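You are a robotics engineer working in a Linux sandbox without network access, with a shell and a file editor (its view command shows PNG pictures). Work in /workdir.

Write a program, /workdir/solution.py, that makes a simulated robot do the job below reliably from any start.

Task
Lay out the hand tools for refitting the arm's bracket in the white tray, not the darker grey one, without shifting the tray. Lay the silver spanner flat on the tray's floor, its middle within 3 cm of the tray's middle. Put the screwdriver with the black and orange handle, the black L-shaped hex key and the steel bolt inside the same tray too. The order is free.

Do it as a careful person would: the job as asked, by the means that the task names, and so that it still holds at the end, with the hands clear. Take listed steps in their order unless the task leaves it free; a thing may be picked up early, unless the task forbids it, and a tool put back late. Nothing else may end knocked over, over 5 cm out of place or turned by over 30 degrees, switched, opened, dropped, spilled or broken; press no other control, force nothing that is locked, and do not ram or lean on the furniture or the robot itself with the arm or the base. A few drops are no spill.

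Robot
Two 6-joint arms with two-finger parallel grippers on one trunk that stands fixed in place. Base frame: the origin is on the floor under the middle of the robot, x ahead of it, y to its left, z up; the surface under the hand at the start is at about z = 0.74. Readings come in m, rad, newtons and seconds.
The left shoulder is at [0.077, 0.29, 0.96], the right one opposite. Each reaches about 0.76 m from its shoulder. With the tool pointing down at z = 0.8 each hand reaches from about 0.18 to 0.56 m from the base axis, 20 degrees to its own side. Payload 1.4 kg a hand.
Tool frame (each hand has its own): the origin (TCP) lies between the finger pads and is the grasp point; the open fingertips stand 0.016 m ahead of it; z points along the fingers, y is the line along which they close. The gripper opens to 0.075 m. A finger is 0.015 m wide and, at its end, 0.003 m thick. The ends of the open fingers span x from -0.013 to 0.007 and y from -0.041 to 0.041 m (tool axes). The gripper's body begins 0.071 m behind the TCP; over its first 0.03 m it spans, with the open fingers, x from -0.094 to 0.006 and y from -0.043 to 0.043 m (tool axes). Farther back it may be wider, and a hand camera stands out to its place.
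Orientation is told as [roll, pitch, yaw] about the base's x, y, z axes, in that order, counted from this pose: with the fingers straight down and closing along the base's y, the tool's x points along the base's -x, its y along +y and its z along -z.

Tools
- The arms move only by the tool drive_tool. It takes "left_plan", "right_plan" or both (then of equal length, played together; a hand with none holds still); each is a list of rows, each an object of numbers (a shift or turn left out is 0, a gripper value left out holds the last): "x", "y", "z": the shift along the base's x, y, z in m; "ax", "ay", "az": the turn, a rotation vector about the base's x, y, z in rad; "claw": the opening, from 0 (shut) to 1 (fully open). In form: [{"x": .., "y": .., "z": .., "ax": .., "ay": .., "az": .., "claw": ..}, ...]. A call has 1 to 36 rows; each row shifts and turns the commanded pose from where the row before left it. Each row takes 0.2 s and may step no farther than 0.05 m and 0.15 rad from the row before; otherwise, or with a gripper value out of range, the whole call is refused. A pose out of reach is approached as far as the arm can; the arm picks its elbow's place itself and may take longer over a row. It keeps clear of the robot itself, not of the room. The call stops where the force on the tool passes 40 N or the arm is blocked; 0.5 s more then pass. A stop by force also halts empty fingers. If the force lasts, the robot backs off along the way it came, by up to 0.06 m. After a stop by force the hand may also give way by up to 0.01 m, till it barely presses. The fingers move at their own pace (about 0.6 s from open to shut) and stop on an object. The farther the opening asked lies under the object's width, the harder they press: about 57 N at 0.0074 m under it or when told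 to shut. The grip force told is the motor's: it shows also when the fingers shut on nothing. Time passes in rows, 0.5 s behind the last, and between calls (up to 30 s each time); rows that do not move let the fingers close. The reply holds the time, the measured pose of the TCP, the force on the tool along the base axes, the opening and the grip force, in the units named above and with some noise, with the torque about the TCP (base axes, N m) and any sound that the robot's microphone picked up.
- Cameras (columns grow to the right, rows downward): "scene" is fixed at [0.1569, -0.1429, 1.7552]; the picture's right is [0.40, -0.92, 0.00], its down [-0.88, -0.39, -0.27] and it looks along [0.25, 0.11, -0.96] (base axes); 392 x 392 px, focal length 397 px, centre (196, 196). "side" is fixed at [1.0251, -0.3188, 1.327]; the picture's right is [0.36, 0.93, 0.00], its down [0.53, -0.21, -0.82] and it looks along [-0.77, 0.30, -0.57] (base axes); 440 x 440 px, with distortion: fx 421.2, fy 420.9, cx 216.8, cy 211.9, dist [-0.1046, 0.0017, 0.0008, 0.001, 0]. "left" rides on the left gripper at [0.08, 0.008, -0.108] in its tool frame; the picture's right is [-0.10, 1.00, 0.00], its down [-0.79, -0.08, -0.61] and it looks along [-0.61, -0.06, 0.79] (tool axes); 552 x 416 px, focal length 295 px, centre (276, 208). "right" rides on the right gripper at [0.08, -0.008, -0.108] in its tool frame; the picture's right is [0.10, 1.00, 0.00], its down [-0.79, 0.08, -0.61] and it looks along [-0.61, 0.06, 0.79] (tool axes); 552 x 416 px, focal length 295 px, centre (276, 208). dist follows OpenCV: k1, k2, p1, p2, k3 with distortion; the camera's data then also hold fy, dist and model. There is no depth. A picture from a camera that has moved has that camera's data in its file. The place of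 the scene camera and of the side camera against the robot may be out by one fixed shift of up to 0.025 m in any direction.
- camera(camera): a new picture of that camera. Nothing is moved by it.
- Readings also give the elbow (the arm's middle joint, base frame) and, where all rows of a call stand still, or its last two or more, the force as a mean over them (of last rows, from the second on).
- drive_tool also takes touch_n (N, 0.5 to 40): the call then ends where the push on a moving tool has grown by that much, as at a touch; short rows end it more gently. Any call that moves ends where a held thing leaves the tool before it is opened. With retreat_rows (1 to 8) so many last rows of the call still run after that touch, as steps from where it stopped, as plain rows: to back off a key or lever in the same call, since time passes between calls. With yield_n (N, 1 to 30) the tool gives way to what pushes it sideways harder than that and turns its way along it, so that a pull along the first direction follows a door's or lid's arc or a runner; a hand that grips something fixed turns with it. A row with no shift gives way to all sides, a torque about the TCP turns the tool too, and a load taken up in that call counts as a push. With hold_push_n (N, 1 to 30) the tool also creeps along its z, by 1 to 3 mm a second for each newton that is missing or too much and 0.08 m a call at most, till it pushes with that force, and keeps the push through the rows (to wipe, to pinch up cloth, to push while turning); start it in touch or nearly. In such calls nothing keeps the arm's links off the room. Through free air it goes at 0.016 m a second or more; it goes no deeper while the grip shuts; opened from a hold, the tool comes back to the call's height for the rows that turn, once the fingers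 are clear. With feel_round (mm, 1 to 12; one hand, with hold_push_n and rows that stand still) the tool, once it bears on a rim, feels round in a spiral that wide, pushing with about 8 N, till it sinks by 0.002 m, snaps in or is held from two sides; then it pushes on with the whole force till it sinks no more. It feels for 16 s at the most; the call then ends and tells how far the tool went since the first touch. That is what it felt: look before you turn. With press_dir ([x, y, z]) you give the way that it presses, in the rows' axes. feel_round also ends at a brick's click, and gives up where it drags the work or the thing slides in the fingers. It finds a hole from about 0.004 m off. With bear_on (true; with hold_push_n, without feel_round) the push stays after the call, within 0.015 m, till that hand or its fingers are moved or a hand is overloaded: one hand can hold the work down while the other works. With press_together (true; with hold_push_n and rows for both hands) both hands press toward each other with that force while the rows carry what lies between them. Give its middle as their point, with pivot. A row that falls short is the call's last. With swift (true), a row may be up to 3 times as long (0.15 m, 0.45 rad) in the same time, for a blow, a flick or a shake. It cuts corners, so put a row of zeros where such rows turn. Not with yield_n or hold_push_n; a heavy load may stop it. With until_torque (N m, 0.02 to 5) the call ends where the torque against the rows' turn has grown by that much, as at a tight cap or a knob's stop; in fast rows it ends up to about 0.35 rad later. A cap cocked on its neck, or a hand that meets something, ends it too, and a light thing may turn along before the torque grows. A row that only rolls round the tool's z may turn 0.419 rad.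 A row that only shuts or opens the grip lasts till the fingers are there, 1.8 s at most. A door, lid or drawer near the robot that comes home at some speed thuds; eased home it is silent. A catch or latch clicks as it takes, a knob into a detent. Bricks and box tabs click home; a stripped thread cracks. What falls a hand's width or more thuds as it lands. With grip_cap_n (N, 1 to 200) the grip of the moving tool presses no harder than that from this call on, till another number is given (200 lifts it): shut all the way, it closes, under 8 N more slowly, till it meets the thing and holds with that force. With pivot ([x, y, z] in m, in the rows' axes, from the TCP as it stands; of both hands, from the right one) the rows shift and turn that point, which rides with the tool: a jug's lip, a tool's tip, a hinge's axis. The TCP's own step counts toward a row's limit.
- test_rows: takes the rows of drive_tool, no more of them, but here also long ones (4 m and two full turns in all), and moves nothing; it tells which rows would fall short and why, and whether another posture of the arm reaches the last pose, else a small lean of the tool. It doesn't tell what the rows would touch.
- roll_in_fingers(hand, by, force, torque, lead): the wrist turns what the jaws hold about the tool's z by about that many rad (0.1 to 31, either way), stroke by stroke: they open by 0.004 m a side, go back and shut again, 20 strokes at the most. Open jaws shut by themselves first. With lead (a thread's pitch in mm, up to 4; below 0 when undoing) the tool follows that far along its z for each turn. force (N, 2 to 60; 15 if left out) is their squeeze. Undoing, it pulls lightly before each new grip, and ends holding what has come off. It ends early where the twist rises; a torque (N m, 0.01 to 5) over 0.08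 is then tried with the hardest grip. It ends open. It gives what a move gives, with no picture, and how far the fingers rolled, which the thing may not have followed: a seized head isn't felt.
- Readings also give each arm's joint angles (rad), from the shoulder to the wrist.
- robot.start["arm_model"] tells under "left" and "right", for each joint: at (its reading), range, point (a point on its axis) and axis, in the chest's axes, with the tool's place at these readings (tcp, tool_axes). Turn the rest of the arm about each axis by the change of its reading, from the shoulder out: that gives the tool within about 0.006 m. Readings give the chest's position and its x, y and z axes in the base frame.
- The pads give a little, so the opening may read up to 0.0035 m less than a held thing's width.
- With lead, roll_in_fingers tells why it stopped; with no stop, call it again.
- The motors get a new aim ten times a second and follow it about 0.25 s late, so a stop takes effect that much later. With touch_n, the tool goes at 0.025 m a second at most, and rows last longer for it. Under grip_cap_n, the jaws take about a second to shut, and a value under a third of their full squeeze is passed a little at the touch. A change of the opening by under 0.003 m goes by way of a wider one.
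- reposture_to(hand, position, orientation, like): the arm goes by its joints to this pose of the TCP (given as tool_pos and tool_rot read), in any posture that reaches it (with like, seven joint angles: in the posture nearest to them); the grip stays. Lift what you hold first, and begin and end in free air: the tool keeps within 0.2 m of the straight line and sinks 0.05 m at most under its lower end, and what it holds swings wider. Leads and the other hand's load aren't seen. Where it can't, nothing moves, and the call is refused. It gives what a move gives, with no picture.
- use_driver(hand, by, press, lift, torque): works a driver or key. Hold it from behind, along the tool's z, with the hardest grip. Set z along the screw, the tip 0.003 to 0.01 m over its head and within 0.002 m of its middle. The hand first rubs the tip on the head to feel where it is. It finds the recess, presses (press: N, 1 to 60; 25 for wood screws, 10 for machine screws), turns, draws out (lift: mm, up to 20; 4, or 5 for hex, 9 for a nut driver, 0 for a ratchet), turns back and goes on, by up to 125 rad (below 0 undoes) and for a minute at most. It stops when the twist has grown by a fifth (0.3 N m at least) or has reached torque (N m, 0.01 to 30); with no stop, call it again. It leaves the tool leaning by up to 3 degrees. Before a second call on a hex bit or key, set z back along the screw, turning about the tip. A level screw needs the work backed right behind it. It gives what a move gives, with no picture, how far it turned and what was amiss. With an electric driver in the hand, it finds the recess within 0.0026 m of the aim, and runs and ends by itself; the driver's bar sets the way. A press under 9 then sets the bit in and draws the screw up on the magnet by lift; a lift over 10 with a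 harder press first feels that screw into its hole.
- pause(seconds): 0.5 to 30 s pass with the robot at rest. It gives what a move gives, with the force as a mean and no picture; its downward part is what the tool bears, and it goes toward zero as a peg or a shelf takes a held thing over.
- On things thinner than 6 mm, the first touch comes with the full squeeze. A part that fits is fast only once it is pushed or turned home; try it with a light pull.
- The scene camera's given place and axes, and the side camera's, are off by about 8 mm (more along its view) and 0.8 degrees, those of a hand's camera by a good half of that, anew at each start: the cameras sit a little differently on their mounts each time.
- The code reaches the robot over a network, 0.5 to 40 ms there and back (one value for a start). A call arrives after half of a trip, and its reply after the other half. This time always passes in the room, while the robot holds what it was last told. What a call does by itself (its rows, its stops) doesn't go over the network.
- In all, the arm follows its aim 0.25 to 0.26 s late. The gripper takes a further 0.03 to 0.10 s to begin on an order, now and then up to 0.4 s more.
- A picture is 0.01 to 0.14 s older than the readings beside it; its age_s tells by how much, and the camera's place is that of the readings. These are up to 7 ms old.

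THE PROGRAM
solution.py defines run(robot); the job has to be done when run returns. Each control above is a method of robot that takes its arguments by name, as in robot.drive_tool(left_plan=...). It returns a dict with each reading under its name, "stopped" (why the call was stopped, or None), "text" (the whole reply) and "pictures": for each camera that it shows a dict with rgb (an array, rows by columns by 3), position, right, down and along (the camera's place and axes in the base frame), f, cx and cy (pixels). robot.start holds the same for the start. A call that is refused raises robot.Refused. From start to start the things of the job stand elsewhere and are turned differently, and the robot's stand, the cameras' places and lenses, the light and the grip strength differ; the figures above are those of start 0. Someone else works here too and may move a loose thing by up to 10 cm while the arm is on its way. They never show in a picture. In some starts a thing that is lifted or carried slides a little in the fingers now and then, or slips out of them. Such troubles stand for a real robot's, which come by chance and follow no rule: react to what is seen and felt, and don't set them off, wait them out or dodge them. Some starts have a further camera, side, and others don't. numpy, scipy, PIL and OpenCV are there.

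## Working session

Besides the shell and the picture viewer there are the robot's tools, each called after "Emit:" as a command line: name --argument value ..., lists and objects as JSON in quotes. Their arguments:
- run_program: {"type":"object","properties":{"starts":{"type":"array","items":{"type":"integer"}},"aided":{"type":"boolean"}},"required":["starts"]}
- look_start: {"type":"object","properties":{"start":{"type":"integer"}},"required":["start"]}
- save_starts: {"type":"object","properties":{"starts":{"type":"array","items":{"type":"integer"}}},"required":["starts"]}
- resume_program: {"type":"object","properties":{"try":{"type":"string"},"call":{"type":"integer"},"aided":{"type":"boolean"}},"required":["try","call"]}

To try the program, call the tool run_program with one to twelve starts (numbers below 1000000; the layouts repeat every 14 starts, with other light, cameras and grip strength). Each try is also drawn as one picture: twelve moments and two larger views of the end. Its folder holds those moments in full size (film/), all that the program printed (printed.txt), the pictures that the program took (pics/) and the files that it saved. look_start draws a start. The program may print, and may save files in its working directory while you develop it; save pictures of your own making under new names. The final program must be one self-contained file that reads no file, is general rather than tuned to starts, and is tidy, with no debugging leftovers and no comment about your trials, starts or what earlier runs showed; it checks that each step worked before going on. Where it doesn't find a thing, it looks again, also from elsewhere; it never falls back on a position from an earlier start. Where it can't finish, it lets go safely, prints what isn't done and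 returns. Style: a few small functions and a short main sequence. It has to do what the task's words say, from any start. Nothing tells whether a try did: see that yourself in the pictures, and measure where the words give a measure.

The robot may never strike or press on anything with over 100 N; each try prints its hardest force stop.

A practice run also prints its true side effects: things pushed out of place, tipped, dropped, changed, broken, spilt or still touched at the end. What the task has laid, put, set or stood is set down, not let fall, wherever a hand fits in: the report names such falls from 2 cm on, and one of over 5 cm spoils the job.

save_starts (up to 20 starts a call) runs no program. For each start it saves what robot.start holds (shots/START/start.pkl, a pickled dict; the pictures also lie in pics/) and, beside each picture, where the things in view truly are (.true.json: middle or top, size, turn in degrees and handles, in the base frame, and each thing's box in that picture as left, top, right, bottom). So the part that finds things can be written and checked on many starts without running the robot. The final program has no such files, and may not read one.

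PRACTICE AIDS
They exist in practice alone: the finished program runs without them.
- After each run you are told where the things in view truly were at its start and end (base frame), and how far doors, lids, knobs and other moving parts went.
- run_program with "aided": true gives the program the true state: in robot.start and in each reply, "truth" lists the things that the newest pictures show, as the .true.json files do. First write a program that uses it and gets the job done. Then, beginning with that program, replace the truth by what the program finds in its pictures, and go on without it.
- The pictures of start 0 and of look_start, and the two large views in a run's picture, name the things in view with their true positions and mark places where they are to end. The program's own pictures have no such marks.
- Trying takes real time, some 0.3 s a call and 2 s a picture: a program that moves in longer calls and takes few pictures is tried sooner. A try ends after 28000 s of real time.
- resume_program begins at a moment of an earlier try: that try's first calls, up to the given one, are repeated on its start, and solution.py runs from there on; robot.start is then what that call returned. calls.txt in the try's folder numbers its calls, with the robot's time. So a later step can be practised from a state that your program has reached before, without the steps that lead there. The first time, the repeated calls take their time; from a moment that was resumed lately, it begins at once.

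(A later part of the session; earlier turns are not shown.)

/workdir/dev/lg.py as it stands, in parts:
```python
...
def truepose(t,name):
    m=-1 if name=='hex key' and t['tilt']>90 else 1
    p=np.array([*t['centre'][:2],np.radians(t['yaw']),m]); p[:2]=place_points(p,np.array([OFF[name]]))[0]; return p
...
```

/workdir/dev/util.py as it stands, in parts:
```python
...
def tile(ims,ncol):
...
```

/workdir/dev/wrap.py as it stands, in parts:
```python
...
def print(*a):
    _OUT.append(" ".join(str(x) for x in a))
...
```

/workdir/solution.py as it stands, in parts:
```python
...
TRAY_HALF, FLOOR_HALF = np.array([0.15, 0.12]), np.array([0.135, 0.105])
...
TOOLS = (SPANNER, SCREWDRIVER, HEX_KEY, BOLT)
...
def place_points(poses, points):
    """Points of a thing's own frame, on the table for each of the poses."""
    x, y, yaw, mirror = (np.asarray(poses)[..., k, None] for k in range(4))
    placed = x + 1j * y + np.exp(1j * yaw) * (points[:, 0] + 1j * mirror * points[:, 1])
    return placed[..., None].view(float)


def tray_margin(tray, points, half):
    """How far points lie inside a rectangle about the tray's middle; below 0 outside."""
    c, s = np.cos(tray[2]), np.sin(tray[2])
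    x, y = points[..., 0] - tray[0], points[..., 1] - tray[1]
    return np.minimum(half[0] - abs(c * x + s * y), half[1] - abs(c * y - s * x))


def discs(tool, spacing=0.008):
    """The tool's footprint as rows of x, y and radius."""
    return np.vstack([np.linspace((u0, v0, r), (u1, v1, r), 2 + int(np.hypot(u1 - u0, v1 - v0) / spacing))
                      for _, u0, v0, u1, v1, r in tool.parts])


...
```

Emit:
run_program --starts '[107,108,109,110,111,112,113]' --aided false

```text
start 107: the program ran to its end; ended at 269 s after 223 calls; force stops 0; side effects: none; picture: runs/027_start107/film.png
truly, at the start (base frame, m): spanner middle [0.425, -0.259, 0.744], turned 0.0 degrees; white tray top [0.51, -0.046, 0.743], turned -102.0 degrees; cross screwdriver middle [0.434, 0.281, 0.755], turned 138.0 degrees; white tray middle [0.51, -0.046, 0.757], turned -102.0 degrees; hex key middle [0.291, -0.075, 0.742], turned 167.0 degrees; bolt middle [0.357, 0.159, 0.749], turned -170.0 degrees; red wooden block middle [0.58, 0.27, 0.76], turned -110.0 degrees
truly, at the end (base frame, m): spanner middle [0.513, -0.049, 0.748], turned 71.0 degrees; white tray top [0.51, -0.046, 0.743], turned -102.0 degrees; cross screwdriver middle [0.463, -0.032, 0.759], turned -100.0 degrees; white tray middle [0.51, -0.046, 0.757], turned -102.0 degrees; hex key middle [0.53, -0.127, 0.746], turned 89.0 degrees; bolt middle [0.556, -0.046, 0.753], turned -151.0 degrees; green wooden block middle [0.57, 0.45, 0.76], turned -59.0 degrees; red wooden block middle [0.58, 0.27, 0.76], turned -110.0 degrees; small cup middle [0.589, -0.488, 0.78], turned -110.0 degrees; blue wooden block middle [0.63, 0.35, 0.76], turned -93.0 degrees; yellow corn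 tub middle [0.58, 0.57, 0.768], turned -60.0 degrees
truly, parts that move: microphone mute button slides from 0 (shut) to 2 (open) mm: -0 at the start, -0 to -0 on the way, -0 at the end
All done: the four tools lie in the white tray.

start 108: the program ran to its end; ended at 302 s after 236 calls; force stops 0; side effects: none; picture: runs/027_start108/film.png
truly, at the start (base frame, m): spanner middle [0.513, -0.327, 0.744], turned 0.0 degrees; white tray top [0.55, -0.03, 0.743], turned -90.0 degrees; cross screwdriver middle [0.453, 0.338, 0.755], turned 94.0 degrees; white tray middle [0.55, -0.03, 0.757], turned -90.0 degrees; hex key middle [0.279, -0.237, 0.742], turned 136.0 degrees; bolt middle [0.383, 0.008, 0.749], turned 151.0 degrees; yellow pole clamp middle [0.209, -0.55, 0.618], slid to -0.0 (shut -0.547, open 0.514); clamp thumb screw middle [0.2, -0.58, 0.617], turned to 0.0 degrees (shut 0.0, open 180.0); small cup middle [0.589, -0.488, 0.78], turned -110.0 degrees; red wooden block middle [0.58, 0.27, 0.76], turned -110.0 degrees
truly, at the end (base frame, m): spanner middle [0.543, -0.033, 0.748], turned 61.0 degrees; white tray top [0.546, -0.03, 0.743], turned -89.0 degrees; cross screwdriver middle [0.484, -0.018, 0.759], turned -101.0 degrees; white tray middle [0.546, -0.03, 0.757], turned -89.0 degrees; hex key middle [0.588, -0.102, 0.746], turned -91.0 degrees; bolt middle [0.537, 0.04, 0.753], turned -101.0 degrees; green wooden block middle [0.57, 0.45, 0.76], turned -59.0 degrees; red wooden block middle [0.58, 0.27, 0.76], turned -110.0 degrees; small cup middle [0.589, -0.488, 0.78], turned -110.0 degrees; blue wooden block middle [0.63, 0.35, 0.76], turned -93.0 degrees; yellow corn tub middle [0.58, 0.57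, 0.768], turned -60.0 degrees
truly, parts that move: yellow pole clamp slides from -547 (shut) to 514 (open) mm: -0 at the start, -0 to -0 on the way, -0 at the end; clamp thumb screw turns from 0 (shut) to 180 (open) degrees: 0 at the start, 0 to 0 on the way, 0 at the end; microphone mute button slides from 0 (shut) to 2 (open) mm: -0 at the start, -0 to -0 on the way, -0 at the end
All done: the four tools lie in the white tray.

start 109: the program ran to its end; ended at 271 s after 232 calls; force stops 0; side effects: none; picture: runs/027_start109/film.png
truly, at the start (base frame, m): spanner middle [0.527, -0.275, 0.744], turned 0.0 degrees; white tray top [0.534, 0.036, 0.743], turned 0.0 degrees; cross screwdriver middle [0.309, 0.256, 0.755], turned -173.0 degrees; white tray middle [0.534, 0.036, 0.757], turned 0.0 degrees; hex key middle [0.317, -0.255, 0.742], turned -114.0 degrees; bolt middle [0.353, 0.017, 0.749], turned 84.0 degrees; red wooden block middle [0.53, 0.27, 0.76], turned -110.0 degrees; small cup middle [0.539, -0.488, 0.78], turned -110.0 degrees; yellow wooden block middle [0.63, 0.24, 0.76], turned -76.0 degrees; blue wooden block middle [0.58, 0.35, 0.76], turned -93.0 degrees; green wooden block middle [0.52, 0.45, 0.76], turned -59.0 degrees
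truly, at the end (base frame, m): spanner middle [0.534, 0.039, 0.748], turned 1.0 degrees; white tray top [0.534, 0.034, 0.743], turned 0.0 degrees; cross screwdriver middle [0.519, 0.102, 0.759], turned 180.0 degrees; white tray middle [0.534, 0.034, 0.757], turned 0.0 degrees; hex key middle [0.462, -0.009, 0.746], turned -39.0 degrees; bolt middle [0.57, -0.015, 0.753], turned 29.0 degrees; green wooden block middle [0.52, 0.45, 0.76], turned -59.0 degrees; red wooden block middle [0.53, 0.27, 0.76], turned -110.0 degrees; small cup middle [0.539, -0.488, 0.78], turned -110.0 degrees; blue wooden block middle [0.58, 0.35, 0.76], turned -93.0 degrees; yellow corn tub middle [0.53, 0.57, 0.768], turned -60.0 degrees; yellow wooden block middle [0.63, 0.24, 0.76], turned -76.0 degrees
truly, parts that move: microphone mute button slides from 0 (shut) to 2 (open) mm: -0 at the start, -0 to -0 on the way, -0 at the end
All done: the four tools lie in the white tray.

start 110: the program ran to its end; ended at 283 s after 242 calls; force stops 0; side effects: none; picture: runs/027_start110/film.png
truly, at the start (base frame, m): spanner middle [0.402, -0.256, 0.744], turned 0.0 degrees; white tray top [0.569, 0.005, 0.743], turned 90.0 degrees; cross screwdriver middle [0.434, 0.283, 0.755], turned -63.0 degrees; white tray middle [0.569, 0.005, 0.757], turned 90.0 degrees; hex key middle [0.357, -0.045, 0.742], turned -12.0 degrees; bolt middle [0.32, 0.196, 0.749], turned -25.0 degrees; red wooden block middle [0.58, 0.32, 0.76], turned -110.0 degrees; yellow wooden block middle [0.68, 0.29, 0.76], turned -76.0 degrees; blue wooden block middle [0.63, 0.4, 0.76], turned -93.0 degrees; green wooden block middle [0.57, 0.5, 0.76], turned -59.0 degrees
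truly, at the end (base frame, m): spanner middle [0.564, 0.006, 0.748], turned 62.0 degrees; white tray top [0.569, 0.005, 0.743], turned 90.0 degrees; cross screwdriver middle [0.493, -0.017, 0.759], turned -102.0 degrees; white tray middle [0.569, 0.005, 0.757], turned 90.0 degrees; hex key middle [0.585, -0.073, 0.746], turned 21.0 degrees; bolt middle [0.557, 0.088, 0.753], turned 89.0 degrees; red wooden block middle [0.58, 0.32, 0.76], turned -110.0 degrees; small cup middle [0.589, -0.438, 0.78], turned -110.0 degrees; green wooden block middle [0.57, 0.5, 0.76], turned -59.0 degrees; blue wooden block middle [0.63, 0.4, 0.76], turned -93.0 degrees
truly, parts that move: microphone mute button slides from 0 (shut) to 2 (open) mm: -0 at the start, -0 to -0 on the way, -0 at the end
All done: the four tools lie in the white tray.

start 111: the program ran to its end; ended at 279 s after 227 calls; force stops 0; side effects: none; picture: runs/027_start111/film.png
truly, at the start (base frame, m): spanner middle [0.403, -0.231, 0.744], turned 0.0 degrees; white tray top [0.491, -0.059, 0.743], turned 1.0 degrees; cross screwdriver middle [0.326, 0.172, 0.755], turned 125.0 degrees; white tray middle [0.491, -0.059, 0.757], turned 1.0 degrees; hex key middle [0.251, -0.203, 0.742], turned 115.0 degrees; bolt middle [0.253, -0.024, 0.749], turned -147.0 degrees; red wooden block middle [0.53, 0.27, 0.76], turned -110.0 degrees
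truly, at the end (base frame, m): spanner middle [0.492, -0.058, 0.748], turned -20.0 degrees; white tray top [0.491, -0.06, 0.743], turned 1.0 degrees; cross screwdriver middle [0.478, 0.001, 0.759], turned 166.0 degrees; white tray middle [0.491, -0.06, 0.757], turned 1.0 degrees; hex key middle [0.417, -0.096, 0.746], turned -60.0 degrees; bolt middle [0.473, -0.1, 0.753], turned -31.0 degrees; green wooden block middle [0.52, 0.45, 0.76], turned -59.0 degrees; red wooden block middle [0.53, 0.27, 0.76], turned -110.0 degrees; small cup middle [0.539, -0.488, 0.78], turned -110.0 degrees; blue wooden block middle [0.58, 0.35, 0.76], turned -93.0 degrees; yellow corn tub middle [0.53, 0.57, 0.768], turned -60.0 degrees; yellow wooden block middle [0.63, 0.24, 0.76], turned -76.0 degrees
truly, parts that move: yellow pole clamp slides from -547 (shut) to 514 (open) mm: -0 at the start, -0 to -0 on the way, -0 at the end
All done: the four tools lie in the white tray.

start 112: the program ran to its end; ended at 284 s after 241 calls; force stops 0; side effects: none; picture: runs/027_start112/film.png
truly, at the start (base frame, m): spanner middle [0.459, -0.34, 0.744], turned 0.0 degrees; white tray top [0.495, 0.017, 0.743], turned 90.0 degrees; cross screwdriver middle [0.377, 0.291, 0.755], turned -22.0 degrees; white tray middle [0.495, 0.017, 0.757], turned 90.0 degrees; hex key middle [0.268, -0.066, 0.742], turned 162.0 degrees; bolt middle [0.303, 0.147, 0.749], turned 44.0 degrees; red wooden block middle [0.53, 0.27, 0.76], turned -110.0 degrees; yellow wooden block middle [0.63, 0.24, 0.76], turned -76.0 degrees; blue wooden block middle [0.58, 0.35, 0.76], turned -93.0 degrees; green wooden block middle [0.52, 0.45, 0.76], turned -59.0 degrees
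truly, at the end (base frame, m): spanner middle [0.493, 0.02, 0.748], turned 62.0 degrees; white tray top [0.495, 0.017, 0.743], turned 90.0 degrees; cross screwdriver middle [0.433, 0.035, 0.759], turned -105.0 degrees; white tray middle [0.495, 0.017, 0.757], turned 90.0 degrees; hex key middle [0.52, -0.051, 0.746], turned 89.0 degrees; bolt middle [0.494, 0.1, 0.753], turned 81.0 degrees; green wooden block middle [0.52, 0.45, 0.76], turned -59.0 degrees; red wooden block middle [0.53, 0.27, 0.76], turned -110.0 degrees; small cup middle [0.539, -0.488, 0.78], turned -110.0 degrees; blue wooden block middle [0.58, 0.35, 0.76], turned -93.0 degrees; yellow corn tub middle [0.53, 0.57, 0.768], turned -60.0 degrees; yellow wooden block middle [0.63, 0.24, 0.76], turned -76.0 degrees
All done: the four tools lie in the white tray.

start 113: the program ran to its end; ended at 261 s after 218 calls; force stops 0; side effects: none; picture: runs/027_start113/film.png
truly, at the start (base frame, m): spanner middle [0.359, -0.29, 0.744], turned 0.0 degrees; white tray top [0.49, -0.072, 0.743], turned 81.0 degrees; cross screwdriver middle [0.45, 0.157, 0.755], turned 13.0 degrees; white tray middle [0.49, -0.072, 0.757], turned 81.0 degrees; hex key middle [0.212, -0.123, 0.742], turned 73.0 degrees; bolt middle [0.242, 0.013, 0.749], turned 104.0 degrees; red wooden block middle [0.53, 0.27, 0.76], turned -110.0 degrees; small cup middle [0.539, -0.488, 0.78], turned -110.0 degrees; yellow wooden block middle [0.63, 0.24, 0.76], turned -76.0 degrees; foam windscreen middle [0.72, -0.167, 0.777], turned -26.0 degrees; blue wooden block middle [0.58, 0.35, 0.76], turned -93.0 degrees; green wooden block middle [0.52, 0.45, 0.76], turned -59.0 degrees; microphone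 middle [0.774, -0.195, 0.768], turned -26.0 degrees
truly, at the end (base frame, m): spanner middle [0.489, -0.074, 0.748], turned 71.0 degrees; white tray top [0.49, -0.072, 0.743], turned 81.0 degrees; cross screwdriver middle [0.442, -0.056, 0.759], turned -99.0 degrees; white tray middle [0.49, -0.072, 0.757], turned 81.0 degrees; hex key middle [0.527, -0.138, 0.746], turned -90.0 degrees; bolt middle [0.552, -0.039, 0.753], turned 58.0 degrees; green wooden block middle [0.52, 0.45, 0.76], turned -59.0 degrees; red wooden block middle [0.53, 0.27, 0.76], turned -110.0 degrees; small cup middle [0.539, -0.488, 0.78], turned -110.0 degrees; blue wooden block middle [0.58, 0.35, 0.76], turned -93.0 degrees; yellow corn tub middle [0.53, 0.57, 0.768], turned -60.0 degrees; yellow pole clamp middle [0.159, -0.55, 0.618], slid to -0.0 (shut -0.547, open 0.514); yellow wooden block middle [0.63, 0.24, 0.76], turned -76.0 degrees
truly, parts that move: yellow pole clamp slides from -547 (shut) to 514 (open) mm: -0 at the start, -0 to -0 on the way, -0 at the end
All done: the four tools lie in the white tray.
```

View /workdir/runs/026_start103/film.png

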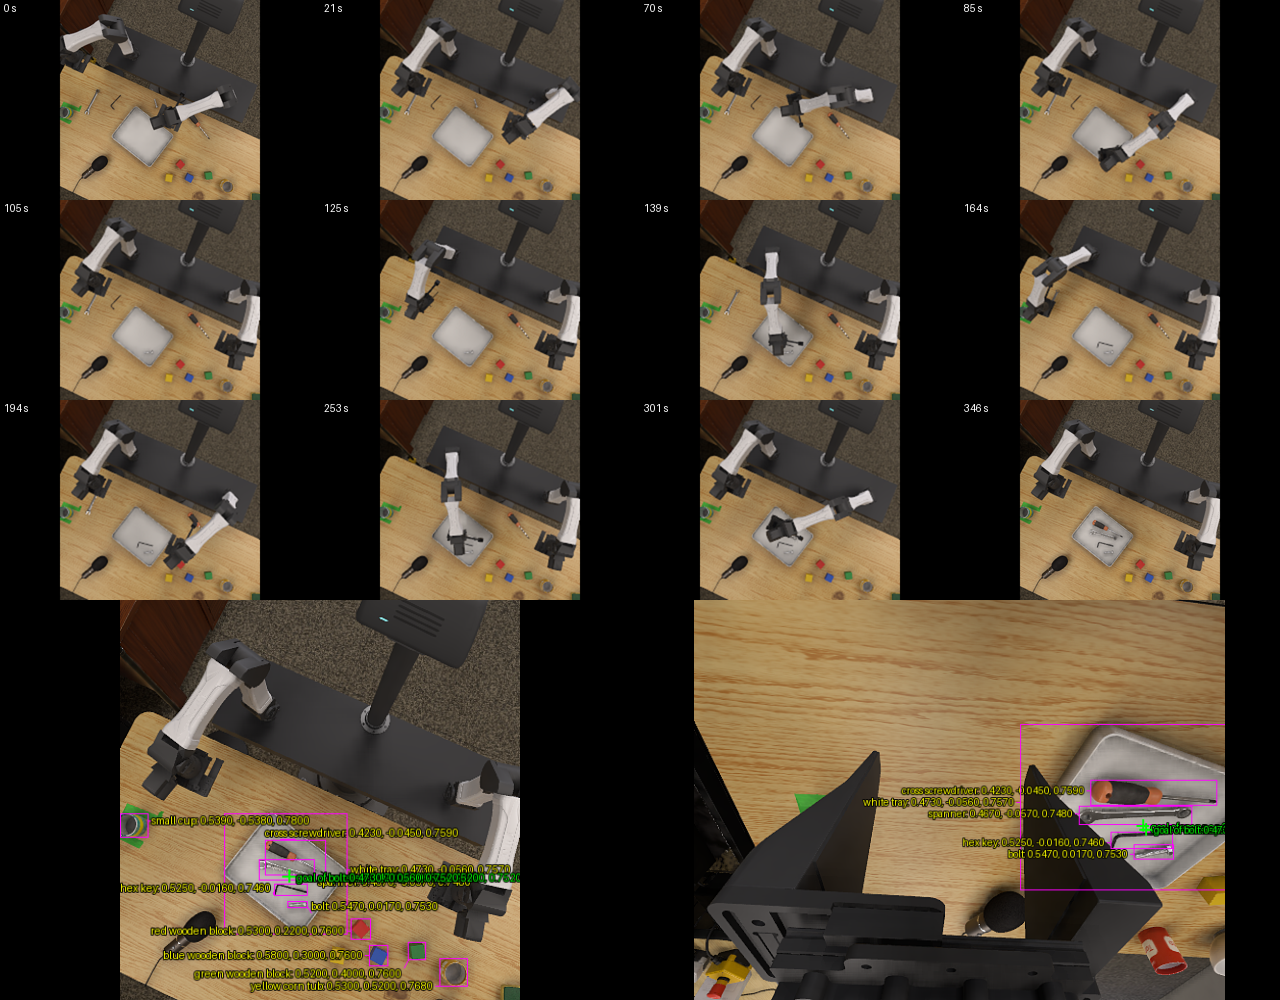

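```bash
cd /workdir; cd dev && python3 - <<'EOF'
from lg import *
import glob
# start: tray at start, tray at end, spanner, screwdriver, key, bolt (x, y, degrees), from the run reports
D={100:[(.546,.026,82),(.543,.026,83),(.549,.025,72),(.489,.031,-95),(.591,-.05,-140),(.606,.122,120)],
101:[(.535,-.021,-85),(.532,-.021,-85),(.534,-.029,71),(.49,-.018,-99),(.57,-.089,89),(.455,.057,80)],
102:[(.592,-.059,-85),(.59,-.059,-85),(.597,-.059,70),(.531,-.062,-91),(.613,-.137,19),(.575,.027,-82)],
103:[(.473,-.056,-103),(.473,-.056,-103),(.467,-.057,-80),(.423,-.045,88),(.525,-.016,-80),(.547,.017,-62)],
104:[(.55,-.08,-90),(.549,-.08,-90),(.548,-.081,102),(.491,-.073,-90),(.62,-.128,-110),(.52,-.118,91)],
105:[(.545,-.05,102),(.545,-.05,102),(.542,-.05,92),(.493,-.048,-80),(.593,-.134,20),(.585,-.093,-91)],
106:[(.528,-.019,-83),(.525,-.019,-82),(.526,-.021,-79),(.474,-.021,-79),(.575,-.095,30),(.563,.081,-71)],
107:[(.51,-.046,-102),(.51,-.046,-102),(.513,-.049,71),(.463,-.032,-100),(.53,-.127,89),(.556,-.046,-151)],
108:[(.55,-.03,-90),(.546,-.03,-89),(.543,-.033,61),(.484,-.018,-101),(.588,-.102,-91),(.537,.04,-101)],
109:[(.534,.036,0),(.534,.034,0),(.534,.039,1),(.519,.102,180),(.462,-.009,-39),(.57,-.015,29)],
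110:[(.569,.005,90),(.569,.005,90),(.564,.006,62),(.493,-.017,-102),(.585,-.073,21),(.557,.088,89)],
111:[(.491,-.059,1),(.491,-.06,1),(.492,-.058,-20),(.478,.001,166),(.417,-.096,-60),(.473,-.1,-31)],
112:[(.495,.017,90),(.495,.017,90),(.493,.02,62),(.433,.035,-105),(.52,-.051,89),(.494,.1,81)],
113:[(.49,-.072,81),(.49,-.072,81),(.489,-.074,71),(.442,-.056,-99),(.527,-.138,-90),(.552,-.039,58)]}
for s,r in D.items():
    tr=np.array([*r[1][:2],np.radians(r[1][2]),1]); m=[]
    for t,q in zip(TOOLS,r[2:]):
        p=truepose(dict(centre=q[:2],yaw=q[2],tilt=0),t.name); m.append(round(1e3*(tray_margin(tr,place_points(p,discs(t)),FLOOR_HALF)-discs(t)[:,2]).min()))
    print(s,'tray moved %.1f mm %d deg'%(1e3*np.hypot(*np.subtract(r[0],r[1])[:2]),r[1][2]-r[0][2]),'spanner off %.1f mm'%(1e3*np.hypot(*np.subtract(r[2],r[1])[:2])),'margins to floor edge mm',m)
ims=[]
for d in sorted(glob.glob('/workdir/runs/02[67]_start*')):
    f=sorted(glob.glob(d+'/pics/*_left.png'))[-3]; im=cv2.imread(f)[:300]; cv2.putText(im,d[-3:],(5,22),0,.8,(0,0,255),2); ims.append(im)
cv2.imwrite('m1.png',tile(ims,4))
for s,h in((103,'right'),(104,'right')): print(s,[f.split('/')[-1][:-4] for f in sorted(glob.glob(f'/workdir/runs/026_start{s}/pics/*.png'))][12:34])
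EOF
md5sum ../solution.py ../runs/027_start113/solution.py ../runs/026_start100/solution.py
```

```text
100 tray moved 3.0 mm 1 deg spanner off 6.1 mm margins to floor edge mm [49, 31, 19, 8]
101 tray moved 3.0 mm 0 deg spanner off 8.2 mm margins to floor edge mm [46, 28, 15, 19]
102 tray moved 2.0 mm 0 deg spanner off 7.0 mm margins to floor edge mm [55, 31, 27, 19]
103 tray moved 0.0 mm 0 deg spanner off 6.1 mm margins to floor edge mm [55, 32, 29, 20]
104 tray moved 1.0 mm 0 deg spanner off 1.4 mm margins to floor edge mm [49, 26, 30, 67]
105 tray moved 0.0 mm 0 deg spanner off 3.0 mm margins to floor edge mm [50, 20, 19, 56]
106 tray moved 3.0 mm 1 deg spanner off 2.2 mm margins to floor edge mm [49, 28, 18, 11]
107 tray moved 0.0 mm 0 deg spanner off 4.2 mm margins to floor edge mm [46, 29, 16, 33]
108 tray moved 4.0 mm 1 deg spanner off 4.2 mm margins to floor edge mm [53, 20, 14, 35]
109 tray moved 2.0 mm 0 deg spanner off 5.0 mm margins to floor edge mm [48, 17, 16, 35]
110 tray moved 0.0 mm 0 deg spanner off 5.1 mm margins to floor edge mm [53, 5, 24, 23]
111 tray moved 1.0 mm 0 deg spanner off 2.2 mm margins to floor edge mm [54, 15, 22, 48]
112 tray moved 0.0 mm 0 deg spanner off 3.6 mm margins to floor edge mm [56, 14, 19, 23]
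113 tray moved 0.0 mm 0 deg spanner off 2.2 mm margins to floor edge mm [47, 25, 27, 35]
103 ['033_left', '036_left', '075_left', '081_right', '085_right', '131_right', '135_right', '138_right', '160_right', '163_right', '167_right', '170_right', '173_left', '177_left', '180_left', '183_left', '187_right', '190_right', '230_right', '235_left', '239_left', '274_left']
104 ['033_right', '036_right', '075_right', '079_right', '082_right', '130_right', '134_right', '137_right', '144_right', '147_right', '151_right', '154_right', '157_left', '161_left', '164_left', '167_left', '171_right', '174_right', '209_right', '215_left', '218_left', '256_left']
fdae8858cb99b4d8e96aa3350b2921a9  ../solution.py
fdae8858cb99b4d8e96aa3350b2921a9  ../runs/027_start113/solution.py
fdae8858cb99b4d8e96aa3350b2921a9  ../runs/026_start100/solution.py
```

View /workdir/dev/m1.png

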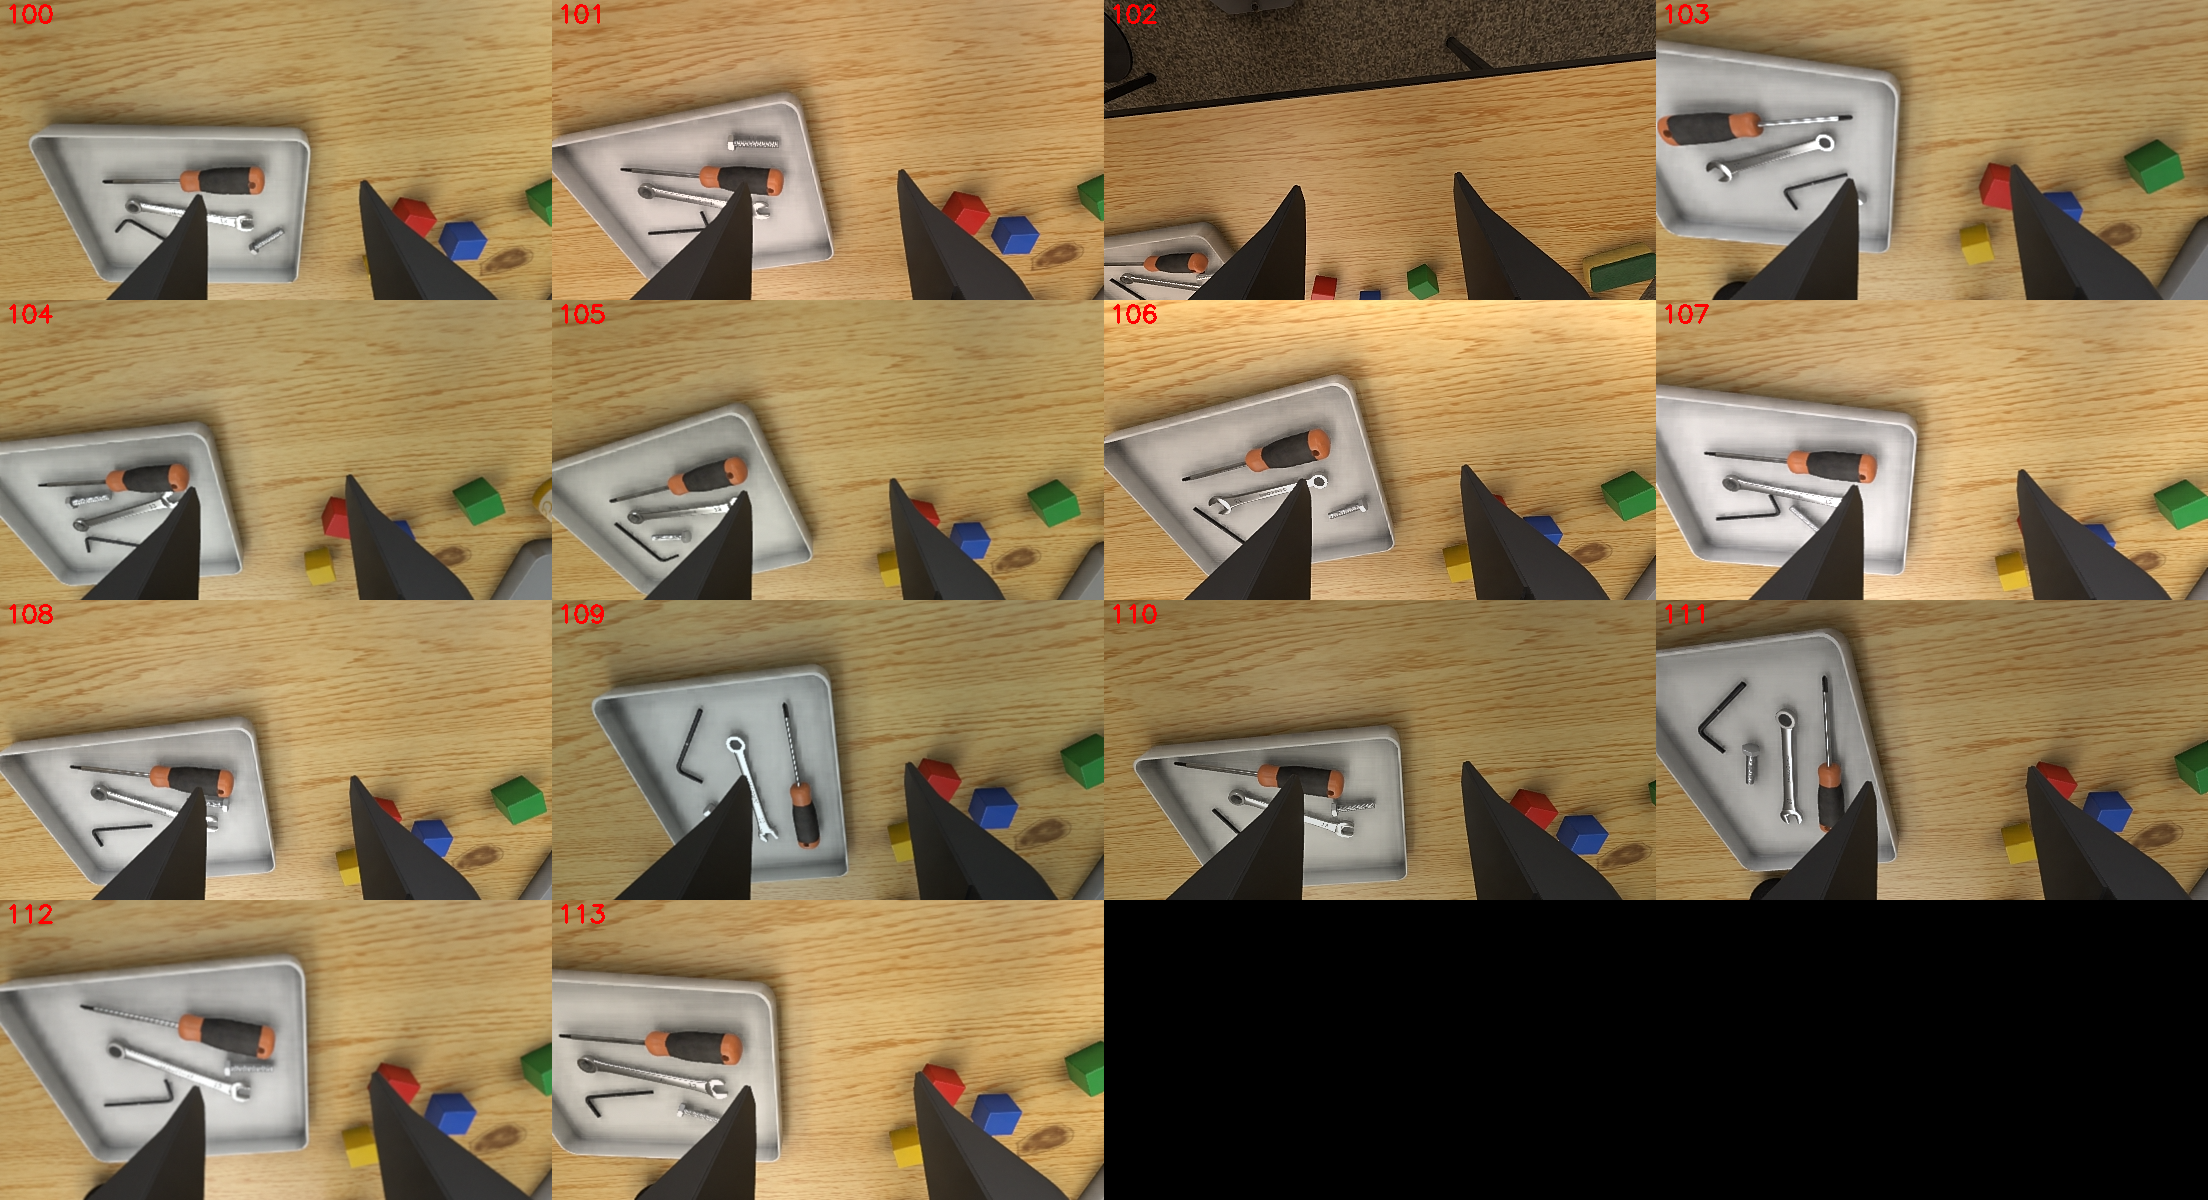

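```bash
cd /workdir/dev && python3 - <<'EOF'
from lg import *
ims=[]
for s,ns in((103,('135','138','167','187')),(104,('134','137','151','171'))):
    for n in ns:
        im=cv2.imread(f'/workdir/runs/026_start{s}/pics/{n}_right.png'); cv2.putText(im,f'{s}:{n}',(5,22),0,.8,(0,0,255),2); ims.append(cv2.resize(im,None,fx=.7,fy=.7))
cv2.imwrite('m1.png',tile(ims,4))
EOF
```

```text
(no output)
```

View /workdir/dev/m1.png

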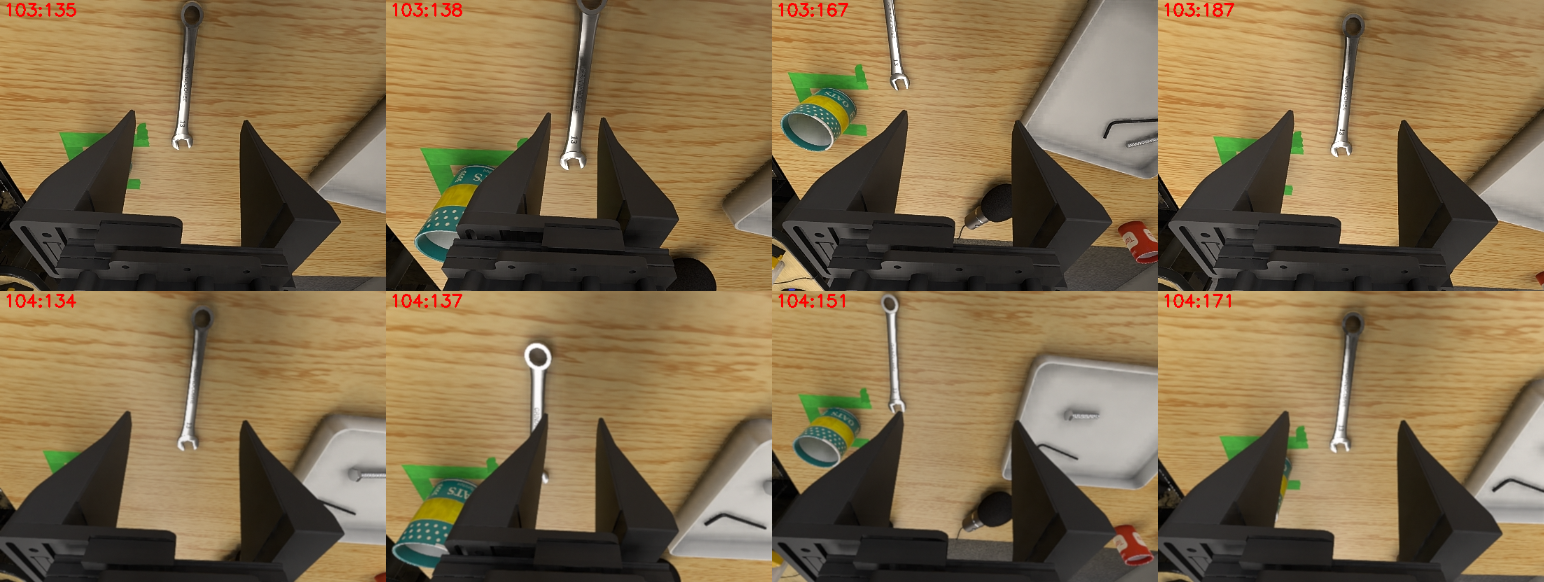

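```bash
cd /workdir && md5sum solution.py core.py 2>/dev/null; python3 -c "import ast;ast.parse(open('solution.py').read());print('parses')"; wc -l solution.py; grep -nE "open\(|pickle|truth|imwrite|np\.load|np\.save" solution.py || echo "no file access / no truth use"
```

```text
fdae8858cb99b4d8e96aa3350b2921a9  solution.py
fdae8858cb99b4d8e96aa3350b2921a9  core.py
parses
955 solution.py
no file access / no truth use
```

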